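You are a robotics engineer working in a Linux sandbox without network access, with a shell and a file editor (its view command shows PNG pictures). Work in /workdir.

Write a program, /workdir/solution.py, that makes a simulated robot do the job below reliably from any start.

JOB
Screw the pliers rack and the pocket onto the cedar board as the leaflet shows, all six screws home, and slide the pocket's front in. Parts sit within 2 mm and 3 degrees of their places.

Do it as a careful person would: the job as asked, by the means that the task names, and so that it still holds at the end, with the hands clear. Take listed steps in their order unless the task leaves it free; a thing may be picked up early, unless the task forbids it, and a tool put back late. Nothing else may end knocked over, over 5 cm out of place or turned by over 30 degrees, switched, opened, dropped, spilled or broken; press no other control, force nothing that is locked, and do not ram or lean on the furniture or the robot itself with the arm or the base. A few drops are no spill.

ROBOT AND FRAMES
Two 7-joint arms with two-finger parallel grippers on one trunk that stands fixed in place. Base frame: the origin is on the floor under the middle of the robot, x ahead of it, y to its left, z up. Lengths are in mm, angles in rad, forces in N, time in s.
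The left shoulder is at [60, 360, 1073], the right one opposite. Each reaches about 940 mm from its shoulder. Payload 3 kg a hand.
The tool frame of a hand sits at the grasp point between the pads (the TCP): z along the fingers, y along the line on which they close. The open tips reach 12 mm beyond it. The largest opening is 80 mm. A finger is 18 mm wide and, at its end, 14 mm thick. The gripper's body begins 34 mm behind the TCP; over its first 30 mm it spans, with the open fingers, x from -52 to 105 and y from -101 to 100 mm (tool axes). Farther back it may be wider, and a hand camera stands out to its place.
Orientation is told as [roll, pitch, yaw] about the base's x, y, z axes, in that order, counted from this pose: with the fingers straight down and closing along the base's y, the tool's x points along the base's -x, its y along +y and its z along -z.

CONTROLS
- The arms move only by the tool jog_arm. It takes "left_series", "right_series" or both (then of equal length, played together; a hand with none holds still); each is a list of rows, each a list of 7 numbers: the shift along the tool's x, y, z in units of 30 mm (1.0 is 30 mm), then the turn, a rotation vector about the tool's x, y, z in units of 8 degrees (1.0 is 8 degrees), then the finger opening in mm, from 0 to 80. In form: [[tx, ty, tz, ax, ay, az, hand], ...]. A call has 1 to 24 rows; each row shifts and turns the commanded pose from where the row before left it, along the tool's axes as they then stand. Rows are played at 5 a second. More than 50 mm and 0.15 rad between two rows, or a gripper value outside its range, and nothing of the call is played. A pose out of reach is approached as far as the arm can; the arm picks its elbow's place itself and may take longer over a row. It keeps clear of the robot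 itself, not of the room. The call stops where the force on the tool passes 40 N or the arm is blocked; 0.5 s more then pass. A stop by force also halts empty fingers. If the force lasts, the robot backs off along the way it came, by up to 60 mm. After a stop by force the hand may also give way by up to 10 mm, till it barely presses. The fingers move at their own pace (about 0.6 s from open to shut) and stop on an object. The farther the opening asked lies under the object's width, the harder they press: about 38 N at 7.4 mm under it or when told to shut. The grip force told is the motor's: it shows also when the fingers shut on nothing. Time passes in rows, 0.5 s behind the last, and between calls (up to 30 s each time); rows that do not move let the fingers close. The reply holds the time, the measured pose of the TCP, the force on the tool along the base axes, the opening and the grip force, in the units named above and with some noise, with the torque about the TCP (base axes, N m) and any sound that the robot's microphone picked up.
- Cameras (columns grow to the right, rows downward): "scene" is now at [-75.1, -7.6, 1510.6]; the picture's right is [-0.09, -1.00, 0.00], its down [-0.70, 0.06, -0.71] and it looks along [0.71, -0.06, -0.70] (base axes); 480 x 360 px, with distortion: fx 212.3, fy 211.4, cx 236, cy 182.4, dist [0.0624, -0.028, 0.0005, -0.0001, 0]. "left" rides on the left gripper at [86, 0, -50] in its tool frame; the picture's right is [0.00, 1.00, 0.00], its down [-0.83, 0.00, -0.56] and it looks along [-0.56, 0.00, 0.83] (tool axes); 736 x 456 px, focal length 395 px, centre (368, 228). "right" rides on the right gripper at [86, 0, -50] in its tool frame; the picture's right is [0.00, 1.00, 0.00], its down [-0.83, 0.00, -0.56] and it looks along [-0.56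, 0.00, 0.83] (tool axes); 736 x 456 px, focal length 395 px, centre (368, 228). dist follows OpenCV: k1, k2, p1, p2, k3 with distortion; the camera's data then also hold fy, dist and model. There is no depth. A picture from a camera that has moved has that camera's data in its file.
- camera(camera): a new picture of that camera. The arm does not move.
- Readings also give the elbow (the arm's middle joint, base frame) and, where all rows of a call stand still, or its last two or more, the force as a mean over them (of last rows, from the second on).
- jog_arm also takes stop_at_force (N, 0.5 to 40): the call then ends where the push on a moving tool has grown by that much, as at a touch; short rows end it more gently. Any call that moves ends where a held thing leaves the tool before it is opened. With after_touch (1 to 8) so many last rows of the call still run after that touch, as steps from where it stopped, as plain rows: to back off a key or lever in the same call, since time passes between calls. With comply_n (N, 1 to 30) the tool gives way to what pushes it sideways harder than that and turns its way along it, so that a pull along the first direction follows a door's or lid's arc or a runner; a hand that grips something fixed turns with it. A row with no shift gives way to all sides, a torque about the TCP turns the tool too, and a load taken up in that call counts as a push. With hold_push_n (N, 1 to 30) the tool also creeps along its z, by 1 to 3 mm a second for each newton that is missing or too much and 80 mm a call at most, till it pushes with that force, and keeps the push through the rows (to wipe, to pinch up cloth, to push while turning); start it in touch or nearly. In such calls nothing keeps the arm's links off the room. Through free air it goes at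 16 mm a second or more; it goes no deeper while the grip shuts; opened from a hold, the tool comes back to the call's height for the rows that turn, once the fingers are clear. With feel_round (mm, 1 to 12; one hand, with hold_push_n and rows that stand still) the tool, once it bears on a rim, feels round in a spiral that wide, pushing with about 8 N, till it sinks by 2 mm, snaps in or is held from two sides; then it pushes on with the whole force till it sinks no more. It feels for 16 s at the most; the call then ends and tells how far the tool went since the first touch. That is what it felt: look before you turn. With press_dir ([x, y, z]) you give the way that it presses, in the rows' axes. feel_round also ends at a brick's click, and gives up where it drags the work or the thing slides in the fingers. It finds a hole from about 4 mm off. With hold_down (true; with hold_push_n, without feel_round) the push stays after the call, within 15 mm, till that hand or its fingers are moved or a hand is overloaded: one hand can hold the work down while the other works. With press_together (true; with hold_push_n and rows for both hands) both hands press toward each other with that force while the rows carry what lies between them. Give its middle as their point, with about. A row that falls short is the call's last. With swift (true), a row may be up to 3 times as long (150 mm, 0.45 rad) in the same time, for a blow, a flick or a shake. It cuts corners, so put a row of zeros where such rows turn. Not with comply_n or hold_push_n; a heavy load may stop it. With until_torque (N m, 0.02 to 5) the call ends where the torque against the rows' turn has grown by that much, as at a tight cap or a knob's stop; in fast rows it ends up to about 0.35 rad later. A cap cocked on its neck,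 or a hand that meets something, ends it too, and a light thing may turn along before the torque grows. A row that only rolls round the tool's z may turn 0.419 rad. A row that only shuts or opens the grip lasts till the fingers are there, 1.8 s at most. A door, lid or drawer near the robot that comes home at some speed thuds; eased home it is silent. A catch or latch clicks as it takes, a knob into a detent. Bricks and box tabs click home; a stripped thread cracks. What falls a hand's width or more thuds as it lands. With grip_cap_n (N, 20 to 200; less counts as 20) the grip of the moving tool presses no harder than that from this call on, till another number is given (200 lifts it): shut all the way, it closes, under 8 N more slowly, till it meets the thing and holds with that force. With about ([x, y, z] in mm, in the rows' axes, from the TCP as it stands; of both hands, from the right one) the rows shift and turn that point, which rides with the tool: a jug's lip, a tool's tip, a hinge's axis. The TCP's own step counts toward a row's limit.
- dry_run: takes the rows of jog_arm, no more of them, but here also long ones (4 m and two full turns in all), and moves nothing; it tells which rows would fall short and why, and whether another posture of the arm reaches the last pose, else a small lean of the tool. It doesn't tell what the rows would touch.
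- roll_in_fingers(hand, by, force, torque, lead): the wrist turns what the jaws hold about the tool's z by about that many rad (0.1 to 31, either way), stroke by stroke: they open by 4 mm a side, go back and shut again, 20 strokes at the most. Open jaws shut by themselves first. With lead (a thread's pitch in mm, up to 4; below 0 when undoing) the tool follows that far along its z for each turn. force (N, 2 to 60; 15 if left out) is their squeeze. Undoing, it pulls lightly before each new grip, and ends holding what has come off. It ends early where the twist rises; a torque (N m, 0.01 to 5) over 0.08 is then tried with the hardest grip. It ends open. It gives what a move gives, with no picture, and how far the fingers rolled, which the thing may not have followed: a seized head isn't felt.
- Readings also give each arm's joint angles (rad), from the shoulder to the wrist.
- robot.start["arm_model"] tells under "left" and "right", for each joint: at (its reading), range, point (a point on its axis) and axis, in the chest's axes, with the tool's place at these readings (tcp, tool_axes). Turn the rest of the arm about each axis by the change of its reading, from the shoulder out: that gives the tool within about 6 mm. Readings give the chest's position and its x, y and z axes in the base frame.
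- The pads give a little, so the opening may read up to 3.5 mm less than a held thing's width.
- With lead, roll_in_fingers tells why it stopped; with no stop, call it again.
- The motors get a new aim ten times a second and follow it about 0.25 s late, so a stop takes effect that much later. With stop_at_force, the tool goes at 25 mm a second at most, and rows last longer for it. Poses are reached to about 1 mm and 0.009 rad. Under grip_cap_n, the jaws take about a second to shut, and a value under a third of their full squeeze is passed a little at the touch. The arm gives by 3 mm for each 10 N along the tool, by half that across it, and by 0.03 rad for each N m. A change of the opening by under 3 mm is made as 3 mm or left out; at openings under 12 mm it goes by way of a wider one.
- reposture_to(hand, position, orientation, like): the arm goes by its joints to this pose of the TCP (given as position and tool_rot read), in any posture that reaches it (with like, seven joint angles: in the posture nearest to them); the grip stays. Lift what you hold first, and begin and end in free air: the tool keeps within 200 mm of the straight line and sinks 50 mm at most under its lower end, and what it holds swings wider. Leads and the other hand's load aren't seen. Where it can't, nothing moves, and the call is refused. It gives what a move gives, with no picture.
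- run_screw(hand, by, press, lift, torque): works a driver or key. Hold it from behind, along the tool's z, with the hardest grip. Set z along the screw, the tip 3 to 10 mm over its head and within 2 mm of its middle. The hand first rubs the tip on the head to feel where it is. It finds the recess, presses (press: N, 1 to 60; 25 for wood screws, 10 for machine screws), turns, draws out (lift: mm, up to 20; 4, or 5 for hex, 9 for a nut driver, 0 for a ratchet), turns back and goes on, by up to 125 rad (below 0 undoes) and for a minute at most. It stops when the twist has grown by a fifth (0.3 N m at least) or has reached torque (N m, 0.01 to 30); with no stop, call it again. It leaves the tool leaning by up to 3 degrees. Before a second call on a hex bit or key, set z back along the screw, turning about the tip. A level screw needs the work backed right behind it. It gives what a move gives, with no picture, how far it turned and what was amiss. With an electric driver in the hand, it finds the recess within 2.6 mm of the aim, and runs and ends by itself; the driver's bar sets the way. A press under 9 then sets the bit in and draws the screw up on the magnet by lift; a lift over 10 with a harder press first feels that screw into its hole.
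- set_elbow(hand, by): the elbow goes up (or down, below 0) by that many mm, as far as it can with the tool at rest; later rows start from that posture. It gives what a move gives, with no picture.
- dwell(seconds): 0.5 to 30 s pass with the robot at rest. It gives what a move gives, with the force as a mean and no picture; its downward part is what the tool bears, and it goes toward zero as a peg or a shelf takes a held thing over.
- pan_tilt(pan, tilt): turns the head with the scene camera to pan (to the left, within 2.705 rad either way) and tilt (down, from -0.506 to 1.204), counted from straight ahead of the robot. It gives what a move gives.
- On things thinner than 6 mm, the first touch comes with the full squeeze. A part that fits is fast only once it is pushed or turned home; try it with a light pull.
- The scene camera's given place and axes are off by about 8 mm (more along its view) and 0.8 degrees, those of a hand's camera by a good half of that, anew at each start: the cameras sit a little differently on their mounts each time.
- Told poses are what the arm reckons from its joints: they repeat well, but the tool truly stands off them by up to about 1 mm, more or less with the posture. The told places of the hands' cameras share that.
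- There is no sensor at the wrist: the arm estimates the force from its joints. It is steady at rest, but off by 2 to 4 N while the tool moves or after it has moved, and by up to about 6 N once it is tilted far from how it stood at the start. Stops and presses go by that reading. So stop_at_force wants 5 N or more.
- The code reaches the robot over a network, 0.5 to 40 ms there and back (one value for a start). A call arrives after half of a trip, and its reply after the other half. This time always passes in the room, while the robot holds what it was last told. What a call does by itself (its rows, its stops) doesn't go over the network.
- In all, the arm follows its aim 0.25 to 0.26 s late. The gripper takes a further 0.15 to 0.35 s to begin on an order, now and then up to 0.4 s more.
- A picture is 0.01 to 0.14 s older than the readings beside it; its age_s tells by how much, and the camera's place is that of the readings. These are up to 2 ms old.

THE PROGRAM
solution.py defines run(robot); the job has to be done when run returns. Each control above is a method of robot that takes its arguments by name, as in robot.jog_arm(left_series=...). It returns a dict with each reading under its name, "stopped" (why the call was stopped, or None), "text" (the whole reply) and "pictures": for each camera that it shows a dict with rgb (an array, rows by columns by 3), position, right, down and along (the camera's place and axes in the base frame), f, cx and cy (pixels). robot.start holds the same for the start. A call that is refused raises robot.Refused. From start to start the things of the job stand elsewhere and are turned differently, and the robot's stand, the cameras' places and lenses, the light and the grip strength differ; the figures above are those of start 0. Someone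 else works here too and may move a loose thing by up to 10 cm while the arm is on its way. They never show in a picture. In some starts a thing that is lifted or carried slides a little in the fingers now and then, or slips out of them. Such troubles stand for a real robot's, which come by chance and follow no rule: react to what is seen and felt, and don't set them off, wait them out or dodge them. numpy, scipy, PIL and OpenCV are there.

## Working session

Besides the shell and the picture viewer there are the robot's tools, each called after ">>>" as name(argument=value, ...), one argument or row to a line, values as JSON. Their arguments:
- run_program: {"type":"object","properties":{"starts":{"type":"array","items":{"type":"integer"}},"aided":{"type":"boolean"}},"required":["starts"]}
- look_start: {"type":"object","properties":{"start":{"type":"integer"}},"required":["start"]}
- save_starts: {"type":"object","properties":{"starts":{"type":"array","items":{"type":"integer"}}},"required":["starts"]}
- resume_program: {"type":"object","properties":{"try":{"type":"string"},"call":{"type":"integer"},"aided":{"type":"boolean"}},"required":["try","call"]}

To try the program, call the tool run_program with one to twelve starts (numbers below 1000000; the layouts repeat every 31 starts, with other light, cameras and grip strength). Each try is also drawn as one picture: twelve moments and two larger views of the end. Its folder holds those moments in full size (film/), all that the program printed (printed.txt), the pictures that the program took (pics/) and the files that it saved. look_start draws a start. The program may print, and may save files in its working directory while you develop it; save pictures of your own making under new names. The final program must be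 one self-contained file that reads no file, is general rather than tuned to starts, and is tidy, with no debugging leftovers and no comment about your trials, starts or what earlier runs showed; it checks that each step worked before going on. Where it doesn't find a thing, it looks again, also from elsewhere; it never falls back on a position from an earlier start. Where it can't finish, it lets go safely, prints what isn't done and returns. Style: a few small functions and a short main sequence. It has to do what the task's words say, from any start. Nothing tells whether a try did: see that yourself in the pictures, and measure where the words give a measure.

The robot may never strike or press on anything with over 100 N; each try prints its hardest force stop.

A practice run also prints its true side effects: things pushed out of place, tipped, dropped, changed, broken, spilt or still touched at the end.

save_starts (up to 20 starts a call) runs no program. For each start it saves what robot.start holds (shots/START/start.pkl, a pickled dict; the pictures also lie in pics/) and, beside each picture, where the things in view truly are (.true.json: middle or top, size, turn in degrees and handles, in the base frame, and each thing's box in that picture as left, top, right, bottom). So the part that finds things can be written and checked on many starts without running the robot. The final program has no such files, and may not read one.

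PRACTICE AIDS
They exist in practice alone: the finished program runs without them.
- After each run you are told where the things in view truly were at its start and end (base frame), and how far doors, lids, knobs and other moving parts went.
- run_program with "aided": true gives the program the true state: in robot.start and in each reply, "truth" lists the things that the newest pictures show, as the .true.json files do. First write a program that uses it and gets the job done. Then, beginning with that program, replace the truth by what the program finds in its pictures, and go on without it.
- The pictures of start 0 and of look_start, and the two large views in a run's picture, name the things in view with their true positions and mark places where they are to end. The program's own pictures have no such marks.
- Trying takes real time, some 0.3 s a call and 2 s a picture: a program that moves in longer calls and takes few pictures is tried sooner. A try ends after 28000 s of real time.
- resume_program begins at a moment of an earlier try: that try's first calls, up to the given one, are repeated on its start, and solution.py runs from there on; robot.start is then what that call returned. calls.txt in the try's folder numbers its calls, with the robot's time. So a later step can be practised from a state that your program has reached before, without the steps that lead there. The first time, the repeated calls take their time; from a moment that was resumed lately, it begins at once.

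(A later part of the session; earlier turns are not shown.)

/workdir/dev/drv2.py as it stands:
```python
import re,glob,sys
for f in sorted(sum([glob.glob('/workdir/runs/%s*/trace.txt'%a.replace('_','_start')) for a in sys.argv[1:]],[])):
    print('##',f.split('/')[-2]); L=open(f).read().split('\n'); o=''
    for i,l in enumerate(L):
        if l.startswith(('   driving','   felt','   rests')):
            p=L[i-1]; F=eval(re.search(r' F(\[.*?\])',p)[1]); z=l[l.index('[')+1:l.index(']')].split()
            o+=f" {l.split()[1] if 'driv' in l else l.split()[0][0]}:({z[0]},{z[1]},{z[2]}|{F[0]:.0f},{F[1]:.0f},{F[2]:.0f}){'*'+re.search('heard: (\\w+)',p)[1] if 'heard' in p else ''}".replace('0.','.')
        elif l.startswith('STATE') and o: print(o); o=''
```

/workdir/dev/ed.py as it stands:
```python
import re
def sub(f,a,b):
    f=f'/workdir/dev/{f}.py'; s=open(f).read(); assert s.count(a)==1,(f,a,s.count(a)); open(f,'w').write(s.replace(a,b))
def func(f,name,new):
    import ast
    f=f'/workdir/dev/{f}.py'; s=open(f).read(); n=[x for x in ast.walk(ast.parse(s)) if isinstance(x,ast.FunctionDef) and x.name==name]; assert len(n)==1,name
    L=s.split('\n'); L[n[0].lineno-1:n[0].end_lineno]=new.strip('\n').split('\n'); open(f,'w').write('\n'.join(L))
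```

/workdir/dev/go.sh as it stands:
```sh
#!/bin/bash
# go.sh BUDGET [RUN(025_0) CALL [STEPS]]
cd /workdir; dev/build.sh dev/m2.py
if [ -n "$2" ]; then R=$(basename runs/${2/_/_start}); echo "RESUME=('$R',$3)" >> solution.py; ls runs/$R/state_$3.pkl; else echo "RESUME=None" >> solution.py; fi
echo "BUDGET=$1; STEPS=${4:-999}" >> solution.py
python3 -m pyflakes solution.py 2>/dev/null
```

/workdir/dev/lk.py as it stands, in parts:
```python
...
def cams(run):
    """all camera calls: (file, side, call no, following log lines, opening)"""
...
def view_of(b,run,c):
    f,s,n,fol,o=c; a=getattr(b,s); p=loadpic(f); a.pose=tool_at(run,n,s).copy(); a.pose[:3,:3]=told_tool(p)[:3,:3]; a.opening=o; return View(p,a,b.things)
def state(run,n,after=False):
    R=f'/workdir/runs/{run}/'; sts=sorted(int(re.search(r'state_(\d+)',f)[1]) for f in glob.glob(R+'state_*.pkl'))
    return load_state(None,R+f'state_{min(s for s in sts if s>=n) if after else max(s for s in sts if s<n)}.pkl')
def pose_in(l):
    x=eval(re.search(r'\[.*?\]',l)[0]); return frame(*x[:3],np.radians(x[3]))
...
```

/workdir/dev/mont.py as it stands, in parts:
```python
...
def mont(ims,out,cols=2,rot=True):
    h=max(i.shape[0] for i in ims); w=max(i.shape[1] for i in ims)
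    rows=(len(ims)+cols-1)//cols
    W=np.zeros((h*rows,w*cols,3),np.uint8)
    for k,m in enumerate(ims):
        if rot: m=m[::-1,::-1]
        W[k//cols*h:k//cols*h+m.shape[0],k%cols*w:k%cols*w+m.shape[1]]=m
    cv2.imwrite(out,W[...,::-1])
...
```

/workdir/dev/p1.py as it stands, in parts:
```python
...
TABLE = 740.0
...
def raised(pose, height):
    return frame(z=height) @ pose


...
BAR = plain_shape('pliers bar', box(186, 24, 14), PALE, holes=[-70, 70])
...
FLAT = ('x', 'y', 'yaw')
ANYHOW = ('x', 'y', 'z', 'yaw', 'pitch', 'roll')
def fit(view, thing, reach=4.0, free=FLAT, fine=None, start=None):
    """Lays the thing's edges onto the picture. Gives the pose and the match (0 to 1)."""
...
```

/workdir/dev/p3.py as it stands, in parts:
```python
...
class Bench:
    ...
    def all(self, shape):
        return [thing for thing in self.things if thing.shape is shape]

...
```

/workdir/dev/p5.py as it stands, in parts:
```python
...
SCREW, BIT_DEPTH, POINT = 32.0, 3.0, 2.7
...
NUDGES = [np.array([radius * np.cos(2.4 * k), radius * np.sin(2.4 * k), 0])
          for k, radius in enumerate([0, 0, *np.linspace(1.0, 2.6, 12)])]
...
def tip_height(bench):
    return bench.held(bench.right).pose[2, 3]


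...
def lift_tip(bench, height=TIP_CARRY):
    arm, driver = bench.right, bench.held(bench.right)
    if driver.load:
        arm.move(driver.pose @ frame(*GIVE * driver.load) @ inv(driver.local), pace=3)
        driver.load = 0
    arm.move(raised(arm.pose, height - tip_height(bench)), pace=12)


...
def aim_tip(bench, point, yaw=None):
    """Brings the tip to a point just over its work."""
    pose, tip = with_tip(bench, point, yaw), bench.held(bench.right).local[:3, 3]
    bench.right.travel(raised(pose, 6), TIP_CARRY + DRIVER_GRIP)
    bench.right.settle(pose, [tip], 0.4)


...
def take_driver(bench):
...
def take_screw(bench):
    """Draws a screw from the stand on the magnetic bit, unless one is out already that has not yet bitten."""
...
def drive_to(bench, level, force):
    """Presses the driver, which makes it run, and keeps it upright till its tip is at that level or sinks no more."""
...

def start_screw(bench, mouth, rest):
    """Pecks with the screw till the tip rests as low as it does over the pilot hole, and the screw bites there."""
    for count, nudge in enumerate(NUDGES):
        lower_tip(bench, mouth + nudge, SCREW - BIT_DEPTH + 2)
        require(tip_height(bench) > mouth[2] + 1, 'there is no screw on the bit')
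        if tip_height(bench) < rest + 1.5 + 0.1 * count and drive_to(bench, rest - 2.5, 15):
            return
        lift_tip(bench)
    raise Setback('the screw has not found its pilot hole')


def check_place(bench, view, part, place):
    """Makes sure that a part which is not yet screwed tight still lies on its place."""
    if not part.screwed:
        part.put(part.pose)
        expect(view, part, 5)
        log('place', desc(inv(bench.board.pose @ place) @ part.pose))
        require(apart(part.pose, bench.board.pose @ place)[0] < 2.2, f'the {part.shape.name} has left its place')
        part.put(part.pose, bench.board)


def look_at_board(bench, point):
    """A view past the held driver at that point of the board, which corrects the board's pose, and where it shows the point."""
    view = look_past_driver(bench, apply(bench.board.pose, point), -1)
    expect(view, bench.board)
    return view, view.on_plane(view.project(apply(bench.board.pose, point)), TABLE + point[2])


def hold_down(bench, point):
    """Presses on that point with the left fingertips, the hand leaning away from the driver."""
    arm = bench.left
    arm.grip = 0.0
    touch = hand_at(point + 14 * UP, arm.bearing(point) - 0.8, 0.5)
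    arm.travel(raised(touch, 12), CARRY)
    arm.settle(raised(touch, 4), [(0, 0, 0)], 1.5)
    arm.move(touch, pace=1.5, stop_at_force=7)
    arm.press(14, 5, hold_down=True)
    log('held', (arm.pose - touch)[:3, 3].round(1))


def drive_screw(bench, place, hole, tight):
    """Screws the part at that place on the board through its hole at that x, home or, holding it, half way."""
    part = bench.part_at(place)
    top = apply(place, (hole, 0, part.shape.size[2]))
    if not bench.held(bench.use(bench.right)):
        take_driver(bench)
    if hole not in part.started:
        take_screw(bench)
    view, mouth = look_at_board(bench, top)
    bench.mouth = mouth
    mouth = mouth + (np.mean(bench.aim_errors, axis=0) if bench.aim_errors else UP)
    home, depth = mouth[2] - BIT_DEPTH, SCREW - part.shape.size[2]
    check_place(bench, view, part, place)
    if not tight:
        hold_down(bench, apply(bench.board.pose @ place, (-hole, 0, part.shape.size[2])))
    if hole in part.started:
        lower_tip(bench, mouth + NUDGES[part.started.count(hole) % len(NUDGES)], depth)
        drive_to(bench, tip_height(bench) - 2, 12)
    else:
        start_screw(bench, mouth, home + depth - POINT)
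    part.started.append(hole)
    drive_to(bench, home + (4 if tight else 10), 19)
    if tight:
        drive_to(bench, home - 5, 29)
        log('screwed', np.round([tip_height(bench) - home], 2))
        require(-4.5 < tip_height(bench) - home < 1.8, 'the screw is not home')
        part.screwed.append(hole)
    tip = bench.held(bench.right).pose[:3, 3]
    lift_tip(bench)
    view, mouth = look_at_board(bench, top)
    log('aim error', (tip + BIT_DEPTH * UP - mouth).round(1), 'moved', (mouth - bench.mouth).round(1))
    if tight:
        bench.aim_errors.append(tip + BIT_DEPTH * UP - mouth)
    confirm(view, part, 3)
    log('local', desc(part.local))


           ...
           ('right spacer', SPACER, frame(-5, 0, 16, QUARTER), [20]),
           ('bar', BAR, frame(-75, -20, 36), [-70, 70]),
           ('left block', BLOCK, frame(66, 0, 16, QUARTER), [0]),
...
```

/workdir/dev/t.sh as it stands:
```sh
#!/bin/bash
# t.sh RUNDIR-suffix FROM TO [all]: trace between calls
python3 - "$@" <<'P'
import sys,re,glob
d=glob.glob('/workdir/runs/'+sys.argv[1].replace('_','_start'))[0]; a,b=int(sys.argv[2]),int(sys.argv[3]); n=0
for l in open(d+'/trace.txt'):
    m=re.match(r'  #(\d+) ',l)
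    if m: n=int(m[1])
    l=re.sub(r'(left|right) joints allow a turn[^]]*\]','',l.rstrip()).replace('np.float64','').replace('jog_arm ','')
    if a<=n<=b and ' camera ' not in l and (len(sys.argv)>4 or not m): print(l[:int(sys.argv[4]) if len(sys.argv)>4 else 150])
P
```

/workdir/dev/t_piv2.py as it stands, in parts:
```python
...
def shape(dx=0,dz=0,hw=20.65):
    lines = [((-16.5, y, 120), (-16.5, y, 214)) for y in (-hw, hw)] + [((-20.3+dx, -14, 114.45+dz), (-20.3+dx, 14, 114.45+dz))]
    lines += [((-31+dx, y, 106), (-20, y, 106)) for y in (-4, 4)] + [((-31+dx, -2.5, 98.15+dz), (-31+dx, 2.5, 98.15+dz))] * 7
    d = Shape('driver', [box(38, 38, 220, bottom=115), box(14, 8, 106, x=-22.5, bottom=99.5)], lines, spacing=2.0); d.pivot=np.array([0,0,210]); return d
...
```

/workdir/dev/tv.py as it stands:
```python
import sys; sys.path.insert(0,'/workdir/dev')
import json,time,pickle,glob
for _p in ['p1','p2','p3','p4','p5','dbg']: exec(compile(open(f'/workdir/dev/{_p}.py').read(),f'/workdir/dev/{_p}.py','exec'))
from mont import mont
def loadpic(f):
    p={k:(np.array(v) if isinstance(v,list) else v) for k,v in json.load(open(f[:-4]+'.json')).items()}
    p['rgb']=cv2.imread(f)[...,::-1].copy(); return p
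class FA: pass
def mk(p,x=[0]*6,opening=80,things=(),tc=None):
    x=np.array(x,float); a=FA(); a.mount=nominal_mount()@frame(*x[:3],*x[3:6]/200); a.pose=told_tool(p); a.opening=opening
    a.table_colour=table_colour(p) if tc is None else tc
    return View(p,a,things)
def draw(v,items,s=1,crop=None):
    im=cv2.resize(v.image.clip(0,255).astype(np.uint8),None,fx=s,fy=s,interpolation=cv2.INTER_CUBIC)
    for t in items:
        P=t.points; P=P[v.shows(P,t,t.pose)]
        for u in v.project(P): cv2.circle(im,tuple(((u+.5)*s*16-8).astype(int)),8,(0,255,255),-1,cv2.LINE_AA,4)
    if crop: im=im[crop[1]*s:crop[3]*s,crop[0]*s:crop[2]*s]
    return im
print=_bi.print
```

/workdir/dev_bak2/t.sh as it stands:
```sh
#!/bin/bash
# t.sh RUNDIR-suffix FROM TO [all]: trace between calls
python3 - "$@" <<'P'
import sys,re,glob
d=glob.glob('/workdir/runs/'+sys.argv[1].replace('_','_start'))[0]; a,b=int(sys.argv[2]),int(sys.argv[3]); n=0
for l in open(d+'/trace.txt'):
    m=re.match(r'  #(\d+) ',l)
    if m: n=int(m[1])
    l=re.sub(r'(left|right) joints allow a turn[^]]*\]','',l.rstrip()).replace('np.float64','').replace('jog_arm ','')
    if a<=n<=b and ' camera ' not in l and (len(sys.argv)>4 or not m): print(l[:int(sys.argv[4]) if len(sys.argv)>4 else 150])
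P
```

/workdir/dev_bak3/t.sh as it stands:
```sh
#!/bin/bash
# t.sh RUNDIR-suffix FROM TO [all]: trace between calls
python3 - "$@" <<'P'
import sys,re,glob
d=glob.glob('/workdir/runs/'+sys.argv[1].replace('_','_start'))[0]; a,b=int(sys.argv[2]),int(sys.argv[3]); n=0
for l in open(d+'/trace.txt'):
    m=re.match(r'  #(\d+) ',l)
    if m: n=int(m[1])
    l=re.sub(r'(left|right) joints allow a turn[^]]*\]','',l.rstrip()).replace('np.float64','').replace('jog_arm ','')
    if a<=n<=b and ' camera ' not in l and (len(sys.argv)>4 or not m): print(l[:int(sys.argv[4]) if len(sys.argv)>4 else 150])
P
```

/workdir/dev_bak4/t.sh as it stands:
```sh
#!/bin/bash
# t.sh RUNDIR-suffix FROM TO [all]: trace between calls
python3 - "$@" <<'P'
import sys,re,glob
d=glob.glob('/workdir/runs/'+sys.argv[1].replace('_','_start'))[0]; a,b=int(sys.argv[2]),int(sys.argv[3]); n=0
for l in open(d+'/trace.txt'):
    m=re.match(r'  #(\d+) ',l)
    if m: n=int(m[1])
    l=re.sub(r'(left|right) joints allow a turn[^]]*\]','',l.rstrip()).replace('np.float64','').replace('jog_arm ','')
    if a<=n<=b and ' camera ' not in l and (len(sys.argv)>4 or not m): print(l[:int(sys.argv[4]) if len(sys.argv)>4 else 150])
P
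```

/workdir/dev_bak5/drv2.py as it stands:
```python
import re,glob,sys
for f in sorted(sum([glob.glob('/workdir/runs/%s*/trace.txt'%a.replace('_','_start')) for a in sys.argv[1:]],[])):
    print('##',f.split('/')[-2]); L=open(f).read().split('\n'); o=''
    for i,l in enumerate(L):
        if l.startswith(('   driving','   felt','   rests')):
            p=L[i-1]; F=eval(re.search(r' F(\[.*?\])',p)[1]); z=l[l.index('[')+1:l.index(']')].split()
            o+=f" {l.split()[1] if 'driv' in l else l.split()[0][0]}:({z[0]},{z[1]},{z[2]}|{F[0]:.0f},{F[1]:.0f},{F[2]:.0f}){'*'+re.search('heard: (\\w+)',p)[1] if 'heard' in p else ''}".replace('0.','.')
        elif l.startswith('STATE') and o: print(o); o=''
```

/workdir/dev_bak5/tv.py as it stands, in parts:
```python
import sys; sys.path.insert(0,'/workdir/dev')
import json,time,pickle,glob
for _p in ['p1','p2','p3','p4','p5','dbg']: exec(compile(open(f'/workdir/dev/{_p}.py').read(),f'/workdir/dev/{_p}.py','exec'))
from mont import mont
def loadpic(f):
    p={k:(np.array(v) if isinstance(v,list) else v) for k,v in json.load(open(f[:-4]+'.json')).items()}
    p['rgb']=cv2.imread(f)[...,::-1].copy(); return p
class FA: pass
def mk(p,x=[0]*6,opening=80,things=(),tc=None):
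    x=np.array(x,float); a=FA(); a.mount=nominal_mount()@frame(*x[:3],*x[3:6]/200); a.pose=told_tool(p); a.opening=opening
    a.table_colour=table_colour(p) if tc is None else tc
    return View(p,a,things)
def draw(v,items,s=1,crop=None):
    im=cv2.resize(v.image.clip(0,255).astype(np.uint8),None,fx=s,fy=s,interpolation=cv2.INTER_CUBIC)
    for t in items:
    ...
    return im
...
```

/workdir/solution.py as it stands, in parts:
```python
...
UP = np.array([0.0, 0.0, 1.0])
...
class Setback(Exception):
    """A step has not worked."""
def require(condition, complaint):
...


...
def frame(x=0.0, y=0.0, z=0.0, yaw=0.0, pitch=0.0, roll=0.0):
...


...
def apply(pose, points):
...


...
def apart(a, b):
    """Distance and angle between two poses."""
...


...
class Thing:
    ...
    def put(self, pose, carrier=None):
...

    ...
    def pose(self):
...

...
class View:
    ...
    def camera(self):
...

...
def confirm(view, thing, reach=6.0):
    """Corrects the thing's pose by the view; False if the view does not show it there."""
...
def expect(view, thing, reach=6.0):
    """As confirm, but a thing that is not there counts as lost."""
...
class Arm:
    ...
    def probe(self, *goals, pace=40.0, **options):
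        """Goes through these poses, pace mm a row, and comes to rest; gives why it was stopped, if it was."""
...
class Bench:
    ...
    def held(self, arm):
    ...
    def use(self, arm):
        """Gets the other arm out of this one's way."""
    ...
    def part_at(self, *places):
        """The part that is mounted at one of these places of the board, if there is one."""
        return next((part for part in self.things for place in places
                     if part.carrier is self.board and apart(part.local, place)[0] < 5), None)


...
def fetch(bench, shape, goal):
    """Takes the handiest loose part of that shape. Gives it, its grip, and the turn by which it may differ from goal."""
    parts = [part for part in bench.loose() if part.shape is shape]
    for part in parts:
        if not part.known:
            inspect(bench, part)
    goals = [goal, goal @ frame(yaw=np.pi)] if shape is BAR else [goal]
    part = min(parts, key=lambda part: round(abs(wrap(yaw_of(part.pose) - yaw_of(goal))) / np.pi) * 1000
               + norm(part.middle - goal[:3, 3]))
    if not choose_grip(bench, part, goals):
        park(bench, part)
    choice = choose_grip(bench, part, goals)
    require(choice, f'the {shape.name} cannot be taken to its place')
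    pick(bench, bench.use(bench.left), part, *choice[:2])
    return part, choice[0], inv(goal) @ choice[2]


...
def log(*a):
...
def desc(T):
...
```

```bash
cd /workdir; dev/t.sh 040_131 262 273 200 | grep -v '^   aim'| cut -c1-200; cd dev; python3 lk.py 040_131 269 299 
```

```text
  #262 {'right': 4} t=394.2 | [722.9, -349.9, 977.5] [0.002, -0.321, 0.026] F[-0.6, 0.9, -1.4] T[-0.15, 0.0, 0.16] o42.0 g45.2 J[-0.1, 0.3, 0.1, 2.0, -0.1, 0.5, 0.0] 
   settle [-0.22 -0.04  0.25] 0.0
  #263 {'right': 8} t=396.3 | [720.8, -349.8, 973.7] [0.002, -0.323, 0.026] F[-1.1, 0.2, 4.2] T[-0.09, -0.1, 0.13] o42.0 g45.1 J[-0.1, 0.3, 0.1, 2.0, -0.1, 0.5, 0.0] 
   pressed [ 1.5 -0.2  1. ]
  #264 {'right': 9} t=398.6 | [720.9, -348.7, 971.9] [0.002, -0.321, 0.026] F[-0.4, -0.4, 3.3] T[-0.08, 0.03, 0.12] o42.0 g44.8 J[-0.1, 0.3, 0.1, 2.0, -0.1, 0.5, 0.0] 
   circled [ 1.8 -1.3  2.8]
  #265 {'right': 7} t=400.5 | [721.1, -348.8, 1038.8] [0.002, -0.321, 0.026] F[-1.9, 0.6, -2.2] T[-0.05, -0.08, -0.03] o42.0 g45.1 J[-0.1, 0.2, 0.1, 2.0, -0.0, 0.6, 0.0] 
  #266 {'right': 8} t=402.6 | [597.6, -219.6, 1040.2] [-0.003, -0.317, -0.015] F[-0.2, 1.0, -1.1] T[0.06, 0.15, 0.07] o42.0 g45.2 J[0.0, -0.1, 0.2, 2.3, -0.1, 0.6, 0.4] 
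driver [0.1, -0.1, -0.1, 0.0, -0.03, -0.03] tip in tool [60.87, 0.32, 188.25]
confirm screw stand [701.2, -374.5, 740.0, -103.11] [1.14 0.02 0.99 0.79]
heads [[0.04, 0.96], [0.01, 0.83], [0.03, 0.97], [0.88, 0.06], [0.78, 0.09], [0.74, 0.11]]
  #268 {'right': 8} t=404.8 | [662.9, -161.6, 1040.7] [0.0, -0.323, 0.534] F[-2.2, -1.2, -1.1] T[0.09, -0.24, 0.05] o42.0 g44.5 J[0.0, 0.2, 0.3, 2.1, 0.1, 0.6, -0.3] 
driver [-0.1, -0.1, 0.1, 0.0, 0.03, -0.01] tip in tool [60.97, 0.21, 188.14]
confirm board [687.0, -13.3, 741.3, -102.07] [1.36 0.01 0.82 0.75]
confirm pliers bar [683.9, 64.0, 777.3, -102.16] [0.82 0.   0.85 0.88]
place [-0.0, 0.8, 0.0, -0.09, 0.0, 0.0]
  #270 {'left': 14} t=408.8 | [697.2, 131.4, 817.4] [-0.007, -0.502, -1.14] F[0.3, -0.7, 2.4] T[0.02, 0.32, 0.04] o0.0 g34.0 J[-0.1, 0.7, 0.5, 1.9, 0.4, 0.3, -1.3] 
  #271 {'left': 3} t=409.9 | [697.9, 133.4, 808.8] [0.003, -0.499, -1.143] F[1.0, -0.1, 1.1] T[-0.14, 0.3, 0.05] o0.0 g33.8 J[-0.1, 0.7, 0.5, 1.9, 0.4, 0.3, -1.3] 
   settle [-0.14 -0.76  0.47] 0.0
  #272 {'left': 4, 'stop_at_force': 7} t=411.2 | [696.9, 131.7, 805.8] [0.002, -0.499, -1.143] F[0.1, -0.2, 0.2] T[-0.03, 0.1, 0.12] o0.0 g33.8 J[-0.1, 0.8, 0.5, 1.9, 0.4, 0.2, -1.3] 
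  #273 {'left': 5, 'hold_push_n': 14, 'press_dir': [0.48, -0.0, 0.88], 'hold_down': True} t=412.7 | [697.5, 131.5, 804.9] [0.005, -0.501, -1.145] F[-4.6, 0.8, 14.5] T[-0.05, 0.2, 0.07] o0.0 g33.7 J[-0
held [-0.3 -1.1 -0.4]
269 /308_right.png ['driver [-0.1, -0.1, 0.1, 0.0, 0.03, -0.01] tip in tool [60.97, 0.21, 188.14]', 'confirm board [687.0, -13.3, 741.3, -102.07] [1.36 0.01 0.82 0.75]']
299 /311_right.png ['driver [-0.0, 0.1, -0.0, 0.0, 0.0, 0.04] tip in tool [60.99, 0.35, 188.16]', 'confirm board [687.1, -13.7, 741.5, -102.2] [0.42 0.   0.7  0.73]']
```

View /workdir/pics/m.png

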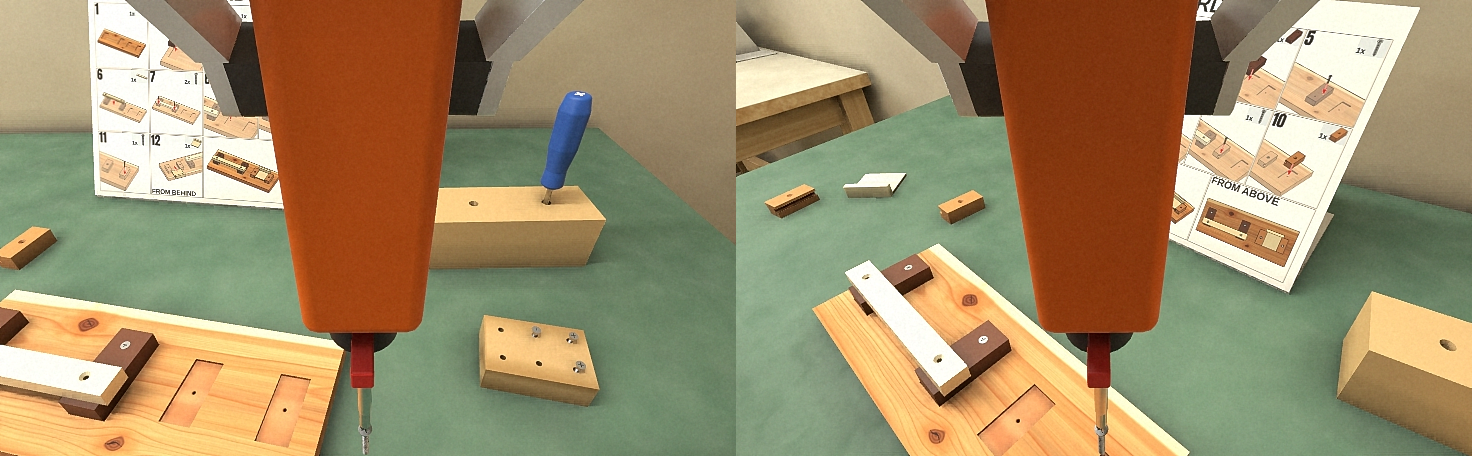

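```bash
cd /workdir; ls runs/040_start131/pics/*.png | xargs -n1 basename | tr '\n' ' '; cd dev; python3 - <<'E'
from lk import *
fs=sorted(glob.glob('/workdir/runs/040_start131/pics/*.png'))
ims=[loadpic(f)['rgb'] for f in fs[-4:-3]]+[cv2.imread(sorted(glob.glob('/workdir/runs/040_start131/film/*.png'))[-1])[...,::-1]]
ims[1]=cv2.resize(ims[1],(736,456))
mont(ims[:1],'/workdir/pics/m.png',cols=1)
E
```

```text
297_left.png 300_right.png 308_right.png 311_right.png 343_right.png 345_right.png 352_right.png 354_right.png 
```

View /workdir/pics/m.png

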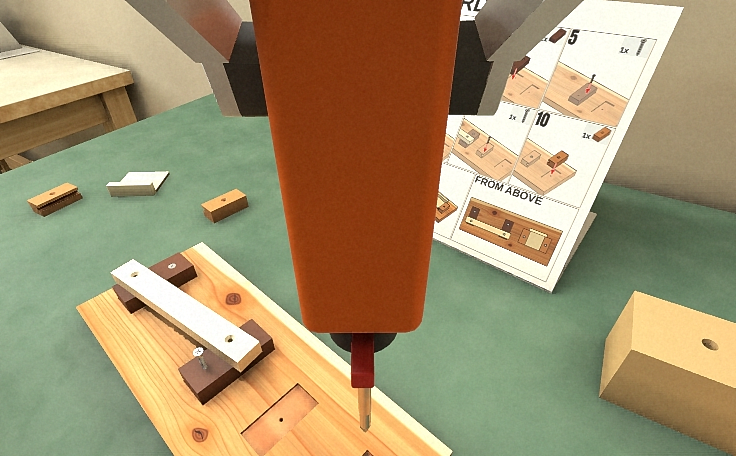

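```bash
cd /workdir; dev/go.sh 1 037_131 256 1; cat >> solution.py <<'E'
TIPERR=[np.array([0,0,-0.5])]
def _wrap(name):
    f=globals()[name]
    def g(bench,*a,**k):
        r=f(bench,*a,**k)
        if getattr(bench,'mouth',None) is not None and bench.left.height<850: bench.robot.camera(camera='right')
        return r
    globals()[name]=g
for _n in ('hold_down','lift_tip','lower_tip'): _wrap(_n)
E
cat > dev/pp.py <<'E'
import sys,glob,cv2,numpy as np
from mont import mont
fs=sorted(glob.glob('/workdir/runs/'+sys.argv[1].replace('_','_start')+'/pics/*.png'),key=lambda f:int(f.split('/')[-1].split('_')[0]))
sel=eval('fs['+sys.argv[2]+']'); print(len(fs),[f.split('/')[-1] for f in sel])
crop=eval(sys.argv[3]) if len(sys.argv)>3 else None
import tv
ims=[tv.loadpic(f)['rgb'] for f in sel]
if crop: ims=[im[crop[1]:crop[3],crop[0]:crop[2]] for im in ims]
mont(ims,'/workdir/pics/m.png',cols=int(sys.argv[4]) if len(sys.argv)>4 else 2)
E
cat dev/mont.py
```

```text
runs/037_start131/state_256.pkl
import pickle,sys,numpy as np,cv2
def mont(ims,out,cols=2,rot=True):
    h=max(i.shape[0] for i in ims); w=max(i.shape[1] for i in ims)
    rows=(len(ims)+cols-1)//cols
    W=np.zeros((h*rows,w*cols,3),np.uint8)
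    for k,m in enumerate(ims):
        if rot: m=m[::-1,::-1]
        W[k//cols*h:k//cols*h+m.shape[0],k%cols*w:k%cols*w+m.shape[1]]=m
    cv2.imwrite(out,W[...,::-1])
if __name__=='__main__':
    S={s[0]:s[1] for s in pickle.load(open(sys.argv[1],'rb'))}
    mont([S[t]['rgb'] for t in sys.argv[3:]],sys.argv[2])
```

>>> resume_program(
  try="037_start131",
  call=256,
)

```text
start 131: the program ran to its end; ended at 437 s after 39 calls; force stops 1, the hardest at 40 N; side effects: hb bar is still touched; hb tools power is still touched; picture: runs/041_start131/film.png
truly, at the start (base frame, mm): cedar board middle [800.0, -36.0, 749.0], turned -107.0 degrees; walnut spacer middle [576.0, 98.0, 750.0], turned -143.0 degrees; walnut spacer middle [598.0, 196.0, 750.0], turned 167.0 degrees; pliers bar middle [598.0, -123.0, 747.0], turned -103.0 degrees; grooved cherry block middle [780.0, 196.0, 750.0], turned 173.0 degrees; grooved cherry block middle [873.0, 194.0, 750.0], turned -13.0 degrees; pocket front middle [857.0, 365.0, 750.0], turned 123.0 degrees; wood screw middle [702.0, -342.0, 761.0], turned -105.0 degrees; wood screw middle [694.0, -371.0, 761.0], turned -105.0 degrees; wood screw middle [687.0, -400.0, 761.0], turned -105.0 degrees; wood screw middle [731.0, -350.0, 761.0], turned -105.0 degrees; wood screw middle [723.0, -379.0, 761.0], turned -105.0 degrees; wood screw middle [716.0, -408.0, 761.0], turned -105.0 degrees; screw stand middle [708.0, -375.0, 754.0], turned -105.0 degrees; electric cross screwdriver middle [868.0, -350.0, 899.0], turned -90.0 degrees
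truly, at the end (base frame, mm): cedar board middle [687.0, -13.0, 749.0], turned -102.0 degrees; walnut spacer middle [718.0, 129.0, 766.0], turned 169.0 degrees; walnut spacer middle [689.0, -8.0, 766.0], turned 168.0 degrees; pliers bar middle [686.0, 63.0, 783.0], turned -101.0 degrees; grooved cherry block middle [761.0, 420.0, 750.0], turned -179.0 degrees; grooved cherry block middle [873.0, 194.0, 750.0], turned -13.0 degrees; pocket front middle [857.0, 365.0, 750.0], turned 123.0 degrees; wood screw middle [737.0, 124.0, 760.0], turned -159.0 degrees; wood screw middle [708.0, -12.0, 760.0], turned 154.0 degrees; wood screw middle [671.0, -5.0, 823.0], turned 109.0 degrees; electric cross screwdriver middle [670.0, -5.0, 989.0], turned -60.0 degrees; way bar (green end pushed in: it drives in; red: o middle [666.0, -7.0, 939.0], slid to 5.0 (shut -5.0, open 5.0); electric cross screwdriver shaft middle [671.0, -5.0, 885.0], turned to -4064.2 degrees (shut 0.0, open 360.0); holder board leaflet middle [1064.0, -45.0, 873.0], turned -98.0 degrees
truly, parts that move: way bar (green end pushed in: it drives in; red: o slides from -5 (shut) to 5 (open) mm: 5 at the start, 5 to 5 on the way, 5 at the end; electric cross screwdriver shaft turns from 0 (shut) to 360 (open) degrees: -3841.1 at the start, -4064.2 to -3841.1 on the way, -4064.2 at the end
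Trying to start a screw of the bar: the right hand has met something.
Not done: start a screw of the bar
```

```bash
cd /workdir; python3 dev/drv2.py 041_131; dev/t.sh 041_131 272 300 150 | grep -v settle | tail -14; cd dev; python3 pp.py 041_131 4: '(300,0,736,300)' 3
```

```text
## 041_start131
 r:(-.7,-.8,14.7|-1,0,-2) r:(-.4,-.,26.9|-2,-0,2) r:(-.6,.3,26.8|-0,-0,-1) r:(-.1,-1.,26.9|-0,0,-1) r:(.2,-.5,26.9|-1,0,-1)
   rests [-0.6  0.3 26.8]
  #286 {'right': 4} t=427.3 | [667.6, -5.2, 1040.5] [0.0, -0.325, 0.541] F[-1.0, 0.5, -3.1] T[-0.06, -0.09, 0.08] o42.0 g45.1 J[0.3, 0.4, 0.3, 1.8, -0
  #288 {'right': 4} t=428.6 | [668.1, -5.3, 1024.1] [0.0, -0.324, 0.532] F[-0.3, 0.0, -1.9] T[0.04, -0.18, 0.19] o42.0 g45.0 J[0.3, 0.4, 0.3, 1.8, -0.
  #289 {'right': 3} t=429.7 | [668.5, -5.3, 1018.0] [-0.002, -0.312, 0.534] F[-0.4, -1.1, -1.4] T[0.01, -0.13, 0.19] o42.0 g44.7 J[0.3, 0.4, 0.3, 1.8,
  #290 {'right': 5} t=431.2 | [669.4, -5.3, 1018.5] [-0.002, -0.312, 0.532] F[-1.7, -0.9, -1.3] T[0.04, -0.21, 0.15] o42.0 g44.6 J[0.3, 0.4, 0.3, 1.8,
  #291 {'right': 4} t=432.5 | [669.6, -4.4, 1018.5] [-0.002, -0.312, 0.532] F[-1.0, -0.3, -1.9] T[0.08, -0.12, 0.17] o42.0 g45.6 J[0.3, 0.4, 0.3, 1.8,
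  #292 {'right': 24, 'stop_at_force': 7} t=434.4 | [669.5, -4.4, 1014.7] [-0.002, -0.312, 0.532] F[-0.2, 0.1, -1.0] T[0.02, -0.03, 0.16] o42.0 g44.9 J
   rests [-0.1 -1.  26.9]
  #293 {'right': 21, 'stop_at_force': 7} t=435.8 | [669.4, -4.1, 1014.7] [-0.002, -0.314, 0.525] F[-1.1, 0.1, -0.9] T[0.05, -0.13, 0.08] o42.0 g45.3 J
   rests [ 0.2 -0.5 26.9]
  #295 {'right': 4} t=437.0 | [669.9, -4.8, 1033.9] [-0.002, -0.316, 0.525] F[-0.5, 0.4, -0.3] T[-0.02, 0.04, 0.12] o42.0 g45.0 J[0.3, 0.4, 0.3, 1.8, 
PRINT Trying to start a screw of the bar: the right hand has met something.
STATE 295
PRINT Not done: start a screw of the bar
10 ['314_right.png', '319_right.png', '321_right.png', '327_right.png', '330_right.png', '337_right.png']
```

View /workdir/pics/m.png

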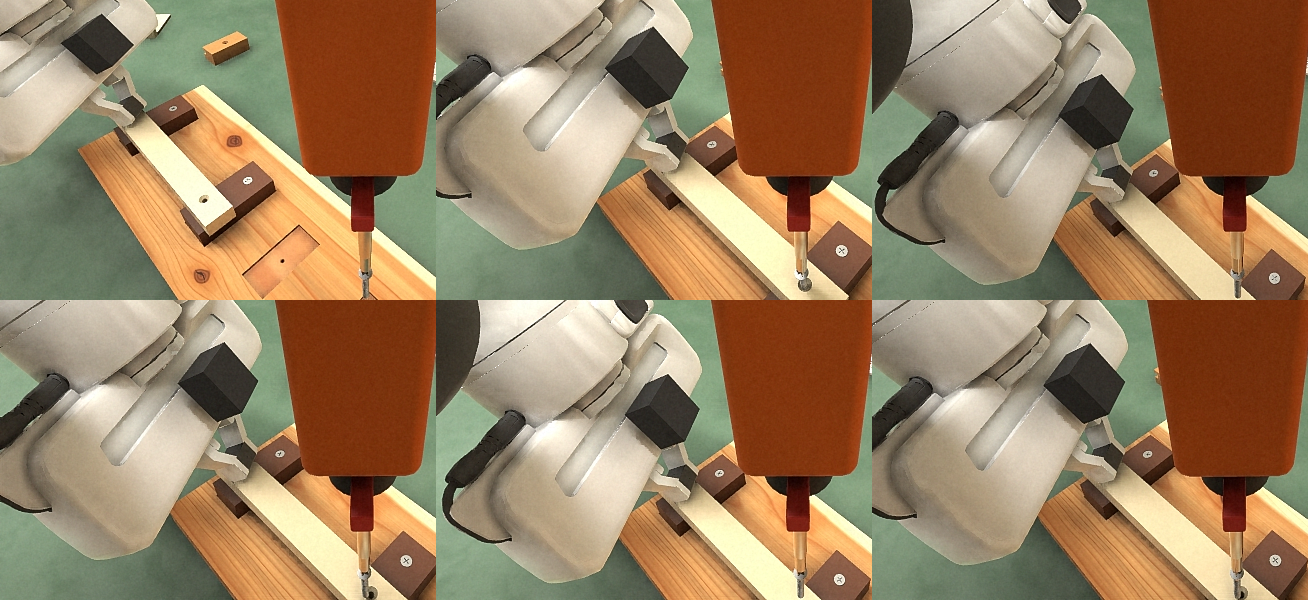

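```bash
cd /workdir/dev; python3 - <<'E'
from ed import *
import re
s=open('p5.py').read()
a=s.index('def hold_down'); b=s.index('def drive_screw'); s=s[:a]+s[b:]
open('p5.py','w').write(s)
func('p5','lower_tip','''
def feel_down(bench, *points):
    """Takes the tip slowly through these points, without turning the driver, till it bears on something."""
    arm, tip = bench.right, bench.held(bench.right).pose[:3, 3]
    arm.probe(*[frame(*point - tip) @ arm.pose for point in points], pace=1.5, stop_at_force=7)
    log('   rests', np.round(bench.held(arm).pose[:3, 3] - bench.mouth, 1))
    return tip_height(bench)


def thread_screw(bench, mouth):
    """Lowers the screw on the bit into the part's hole, feeling for it."""
    for nudge in NUDGES[1:]:
        aim_tip(bench, mouth + nudge + (SCREW - BIT_DEPTH + 2) * UP)
        if any(feel_down(bench, mouth + nudge + 18 * UP) < mouth[2] + 22 for _ in range(2)):
            return
    raise Setback('the screw does not go into its hole')
''')
func('p5','start_screw','''
def start_screw(bench, mouth, rest):
    """Pecks with the screw till the tip rests as low as it does over the pilot hole, and the screw bites there."""
    for count, nudge in enumerate(NUDGES):
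        height = feel_down(bench, (*(mouth + nudge)[:2], rest + 5), mouth + nudge - 2 * UP)
        if height < rest + 1.5 + 0.1 * count and drive_to(bench, rest - 2.2, 15):
            return
        lift_tip(bench, rest + 5)
    raise Setback('the screw has not found its pilot hole')
''')
func('p5','check_place','''
def hole_offset(bench, view, part, place, hole):
    """How far from its place the view shows the hole of a part that is not yet screwed tight."""
    if part.screwed:
        return np.zeros(3)
    part.put(part.pose)
    expect(view, part, 5)
    offset = apply(part.pose, (hole, 0, 0)) - apply(bench.board.pose @ place, (hole, 0, 0))
    log('place', desc(inv(bench.board.pose @ place) @ part.pose))
    require(part.started or norm(offset) < 3, f'the {part.shape.name} has left its place')
    part.put(part.pose, bench.board)
    return offset
''')
func('p5','drive_screw','''
def drive_screw(bench, place, hole, tight):
    """Screws the part at that place on the board through its hole at that x: home, or only till the screw has bitten."""
    part = bench.part_at(place)
    top = apply(place, (hole, 0, part.shape.size[2]))
    if not bench.held(bench.use(bench.right)):
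        take_driver(bench)
    if hole not in part.started:
        take_screw(bench)
    view, mouth = look_at_board(bench, top)
    bench.mouth = mouth
    mouth = mouth + (np.mean(bench.aim_errors, axis=0) if bench.aim_errors else UP)
    home = mouth[2] - BIT_DEPTH
    thread_screw(bench, mouth + hole_offset(bench, view, part, place, hole))
    start_screw(bench, mouth, home + SCREW - part.shape.size[2] - POINT)
    require(tip_height(bench) > mouth[2] or hole in part.started, 'there is no screw on the bit')
    part.started.append(hole)
    if tight:
        drive_to(bench, home + 4, 19)
        drive_to(bench, home - 5, 29)
        log('screwed', np.round([tip_height(bench) - home], 2))
        require(-4.5 < tip_height(bench) - home < 1.8, 'the screw is not home')
        part.screwed.append(hole)
    tip = bench.held(bench.right).pose[:3, 3]
    lift_tip(bench)
    view, mouth = look_at_board(bench, top)
    log('aim error', (tip + BIT_DEPTH * UP - mouth).round(1), 'moved', (mouth - bench.mouth).round(1))
    if tight:
        bench.aim_errors.append(tip + BIT_DEPTH * UP - mouth)
    confirm(view, part, 3 if tight else 10)
    log('local', desc(part.local))
''')
sub('p5',"frame(-75, -20, 36), [-70, 70]),","frame(-75, -20, 36), [70, -70]),")
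sub('p3',"apart(part.local, place)[0] < 5)","apart(part.local, place)[0] < 14)")
sub('p4',"""    for part in parts:
        if not part.known:""","""    require(parts, f'no {shape.name} is left on the table')
    for part in parts:
        if not part.known:""")
E
cat > scr.sh <<'E'
#!/bin/bash
python3 /workdir/dev/drv2.py $1 | sed 's/|[-0-9,]*)/)/g'; grep -hE '^(local|place|screwed|aim error)' /workdir/runs/${1/_/_start}*/trace.txt | sed 's/, 0.0, 0.0\]/]/; s/np.float64//g' | tr '\n' ' ' | sed 's/ place/\nplace/g; s/  */ /g'; echo
E
chmod +x scr.sh; cd /workdir; dev/go.sh 1 037_131 256 3; echo "TIPERR=[np.array([0,0,-0.5])]" >> solution.py
```

```text
runs/037_start131/state_256.pkl
```

>>> resume_program(
  try="037_start131",
  call=256,
)

```text
start 131: the program ran to its end; ended at 510 s after 80 calls; force stops 0; side effects: hb tools power is still touched; picture: runs/042_start131/film.png
truly, at the start (base frame, mm): cedar board middle [800.0, -36.0, 749.0], turned -107.0 degrees; walnut spacer middle [576.0, 98.0, 750.0], turned -143.0 degrees; walnut spacer middle [598.0, 196.0, 750.0], turned 167.0 degrees; pliers bar middle [598.0, -123.0, 747.0], turned -103.0 degrees; grooved cherry block middle [780.0, 196.0, 750.0], turned 173.0 degrees; grooved cherry block middle [873.0, 194.0, 750.0], turned -13.0 degrees; pocket front middle [857.0, 365.0, 750.0], turned 123.0 degrees; wood screw middle [702.0, -342.0, 761.0], turned -105.0 degrees; wood screw middle [694.0, -371.0, 761.0], turned -105.0 degrees; wood screw middle [687.0, -400.0, 761.0], turned -105.0 degrees; wood screw middle [731.0, -350.0, 761.0], turned -105.0 degrees; wood screw middle [723.0, -379.0, 761.0], turned -105.0 degrees; wood screw middle [716.0, -408.0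, 761.0], turned -105.0 degrees; screw stand middle [708.0, -375.0, 754.0], turned -105.0 degrees; electric cross screwdriver middle [868.0, -350.0, 899.0], turned -90.0 degrees
truly, at the end (base frame, mm): cedar board middle [687.0, -13.0, 749.0], turned -102.0 degrees; walnut spacer middle [718.0, 129.0, 766.0], turned 168.0 degrees; walnut spacer middle [688.0, -8.0, 766.0], turned 168.0 degrees; pliers bar middle [684.0, 64.0, 783.0], turned -102.0 degrees; grooved cherry block middle [761.0, 420.0, 750.0], turned -179.0 degrees; grooved cherry block middle [873.0, 194.0, 750.0], turned -13.0 degrees; pocket front middle [857.0, 365.0, 750.0], turned 123.0 degrees; wood screw middle [737.0, 124.0, 760.0], turned -159.0 degrees; wood screw middle [698.0, 133.0, 774.0], turned 59.0 degrees; electric cross screwdriver middle [712.0, -24.0, 995.0], turned -52.0 degrees; way bar (green end pushed in: it drives in; red: o middle [708.0, -27.0, 945.0], slid to 5.0 (shut -5.0, open 5.0); electric cross screwdriver shaft middle [712.0, -24.0, 892.0], turned to -10063.3 degrees (shut 0.0, open 360.0); holder board leaflet middle [1064.0, -45.0, 873.0], turned -98.0 degrees
truly, parts that move: way bar (green end pushed in: it drives in; red: o slides from -5 (shut) to 5 (open) mm: 5 at the start, 5 to 5 on the way, 5 at the end; electric cross screwdriver shaft turns from 0 (shut) to 360 (open) degrees: -3841.1 at the start, -10063.3 to -3841.1 on the way, -10063.3 at the end
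Not done: place the left block
```

```bash
cd /workdir; dev/scr.sh 042_131
```

```text
## 042_start131
 r:(.2,-.1,18.3) r:(.3,.3,12.2) 15:(-1.2,-.1,1.6) 15:(-1.2,-.5,8.5)
 r:(.9,.8,17.3) r:(-.8,-.2,12.2) 15:(-1.1,-.7,11.) 15:(-1.1,-.7,9.5) 19:(-.9,-.5,7.) 19:(-1.2,-.6,4.5) 19:(-.7,-.2,3.1) 19:(-.8,-.6,1.8) 19:(-.9,-.5,1.) 19:(-1.,-.7,.6) 19:(-1.,-.5,.1) 29:(-.9,-.3,-2.5) 29:(-.8,-.4,-2.7)
 r:(-1.,-.3,17.3) r:(-1.3,-1.1,9.3) 15:(-1.,-.8,8.2) 19:(-1.,-1.3,6.) 19:(-.8,-1.,4.) 19:(-1.2,-1.,2.6) 19:(-1.3,-1.6,1.9) 19:(-.9,-1.3,.9) 29:(-.9,-1.3,-2.2) 29:(-1.,-1.1,-2.7) 29:(-1.,-1.1,-2.7)
place [-0.4, 0.3, 0.0, -0.07] aim error [-0.7 -1.1 11.5] moved [-0.5 0.6 0. ] local [-75.7, -19.5, 36.0, 0.01]
place [-0.6, 0.6, 0.0, 0.02] screwed [0.81] aim error [-0.9 -0.4 0.3] moved [ 0.1 -0. 0. ] local [-75.3, -19.2, 36.0, -0.5] screwed [0.36] aim error [-0.6 -1. 0.3] moved [-0.4 -0. 0. ] local [-75.2, -19.3, 36.0, -0.17] 
```

```bash
cd /workdir/dev; cat > t_seat.py <<'E'
from lk import *
log=lambda *a:None
place=frame(-75,-20,36)
for run in sorted(os.path.basename(d) for d in glob.glob('/workdir/runs/037_*')):
    L=cams(run); k=0
    for i,c in enumerate(L):
        m=[l for l in c[3] if l.startswith('mounted pliers')]
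        if not m: continue
        k+=1
        if k>5: break
        b=state(run,c[2]); b.left.mount=state(run,c[2],True).left.mount
        bar=b.all(BAR)[0]
        prev=[l for cc in L[:i] for l in cc[3] if l.startswith('confirm board')]
        prior=pose_in(prev[-1]) if k==1 else prior
        b.board.put(prior); bar.put(prior@place)
        v=view_of(b,run,c); st=raised(prior,TABLE-prior[2,3]); o=f'{run[-3:]} {c[2]}'
        fs=[fit(v,b.board,r,fine=('z',*FLAT),start=st) for r in (6,0)]
        for p,mm in fs: o+=f' B{np.round((inv(prior)@p)[:3,3],1).tolist()} {mm:.2f}'
        p=max(fs,key=lambda f:f[1])[0]; b.board.put(p)
        for fine in (FLAT,ANYHOW):
            q,mm=fit(v,bar,6,fine=fine,start=p@place); o+=f' | {np.round(desc(inv(p@place)@q),1).tolist()[:4 if fine is FLAT else 6]} {mm:.2f}'
        print(o.replace(', ',','))
    ref=[l for c in L for l in c[3] if l.startswith('place ')]
    print('   ref',ref[2:3])
E
sed -i '1a import os' t_seat.py; python3 t_seat.py
```

```text
125 258 B[-0.5,-0.1,-0.0] 0.92 B[-0.5,-0.1,-0.0] 0.92 | [1.3,0.7,0.0,0.0] 0.98 | [1.2,0.8,0.2,0.0,0.3,0.3] 0.98
125 274 B[-0.7,-0.1,0.2] 0.85 B[-0.7,-0.1,0.2] 0.85 | [-0.1,0.5,0.0,0.2] 0.98 | [-0.2,0.6,0.2,0.2,0.2,0.3] 0.98
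   ref ['place [-0.6, 0.3, -0.0, 0.28, 0.0, 0.0]']
126 198 B[2.9,0.9,-1.4] 0.64 B[-0.1,-0.6,0.7] 0.85 | [0.0,1.0,0.0,-0.1] 0.96 | [0.1,0.9,0.3,-0.1,0.3,-0.5] 0.97
126 212 B[1.8,0.3,-0.3] 0.51 B[-0.1,-0.3,0.7] 0.82 | [2.7,2.1,0.0,-0.1] 0.96 | [2.8,2.2,0.2,-0.1,0.2,0.1] 0.97
126 226 B[3.1,1.0,-1.5] 0.71 B[0.1,-0.4,0.6] 0.88 | [1.0,0.9,0.0,0.1] 0.96 | [1.1,0.8,0.3,0.1,0.3,-0.4] 0.97
126 239 B[0.9,-0.2,0.3] 0.67 B[0.0,-0.2,0.5] 0.88 | [2.0,1.6,0.0,-0.0] 0.96 | [1.5,1.7,0.4,-0.0,0.1,0.2] 0.96
126 282 B[-0.2,-0.5,0.4] 0.90 B[-0.2,-0.5,0.4] 0.90 | [-5.1,0.9,0.0,0.4] 0.96 | [-4.9,0.9,0.3,0.4,0.3,0.0] 0.96
   ref []
127 250 B[-0.5,0.1,0.2] 0.93 B[-0.5,0.1,0.2] 0.93 | [0.7,0.4,0.0,0.0] 0.99 | [0.5,0.3,0.4,0.1,0.3,0.0] 0.98
   ref ['place [0.2, 0.2, 0.0, -0.1, 0.0, 0.0]']
   ref []
130 235 B[-0.3,0.1,0.2] 0.89 B[-0.3,0.1,0.2] 0.89 | [0.2,0.9,0.0,0.0] 0.99 | [0.0,0.8,0.4,0.0,0.2,-0.4] 0.98
130 247 B[-0.5,0.1,0.2] 0.88 B[-0.5,0.1,0.2] 0.88 | [-0.3,0.1,0.0,0.1] 0.98 | [-0.5,0.1,0.4,0.1,0.3,-0.0] 0.98
   ref ['place [-0.5, 0.0, 0.0, -179.83, 0.0, 0.0]']
131 237 B[-0.2,-0.4,0.0] 0.95 B[-0.2,-0.4,0.0] 0.95 | [-0.1,1.0,0.0,-0.0] 0.99 | [-0.1,0.9,0.3,-0.1,0.2,-0.2] 0.99
131 256 B[-0.0,-0.7,0.2] 0.97 B[-0.0,-0.7,0.2] 0.97 | [0.1,0.9,0.0,-0.1] 0.99 | [0.0,0.9,0.3,-0.1,0.2,-0.0] 0.99
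   ref ['place [-0.3, 0.3, 0.0, -0.11, 0.0, 0.0]']
133 235 B[-0.7,0.1,0.2] 0.87 B[-0.6,0.1,0.2] 0.87 | [0.8,0.3,0.0,0.1] 0.97 | [0.6,0.3,0.3,0.1,0.3,-0.0] 0.97
   ref ['place [0.2, 0.1, 0.0, 0.13, 0.0, 0.0]']
137 258 B[-0.2,-0.1,-0.0] 0.91 B[-0.2,-0.1,-0.0] 0.91 | [0.9,0.0,0.0,0.1] 0.99 | [0.7,0.1,0.4,0.1,0.2,0.2] 0.98
   ref ['place [0.6, -0.1, 0.0, 0.15, 0.0, 0.0]']
```

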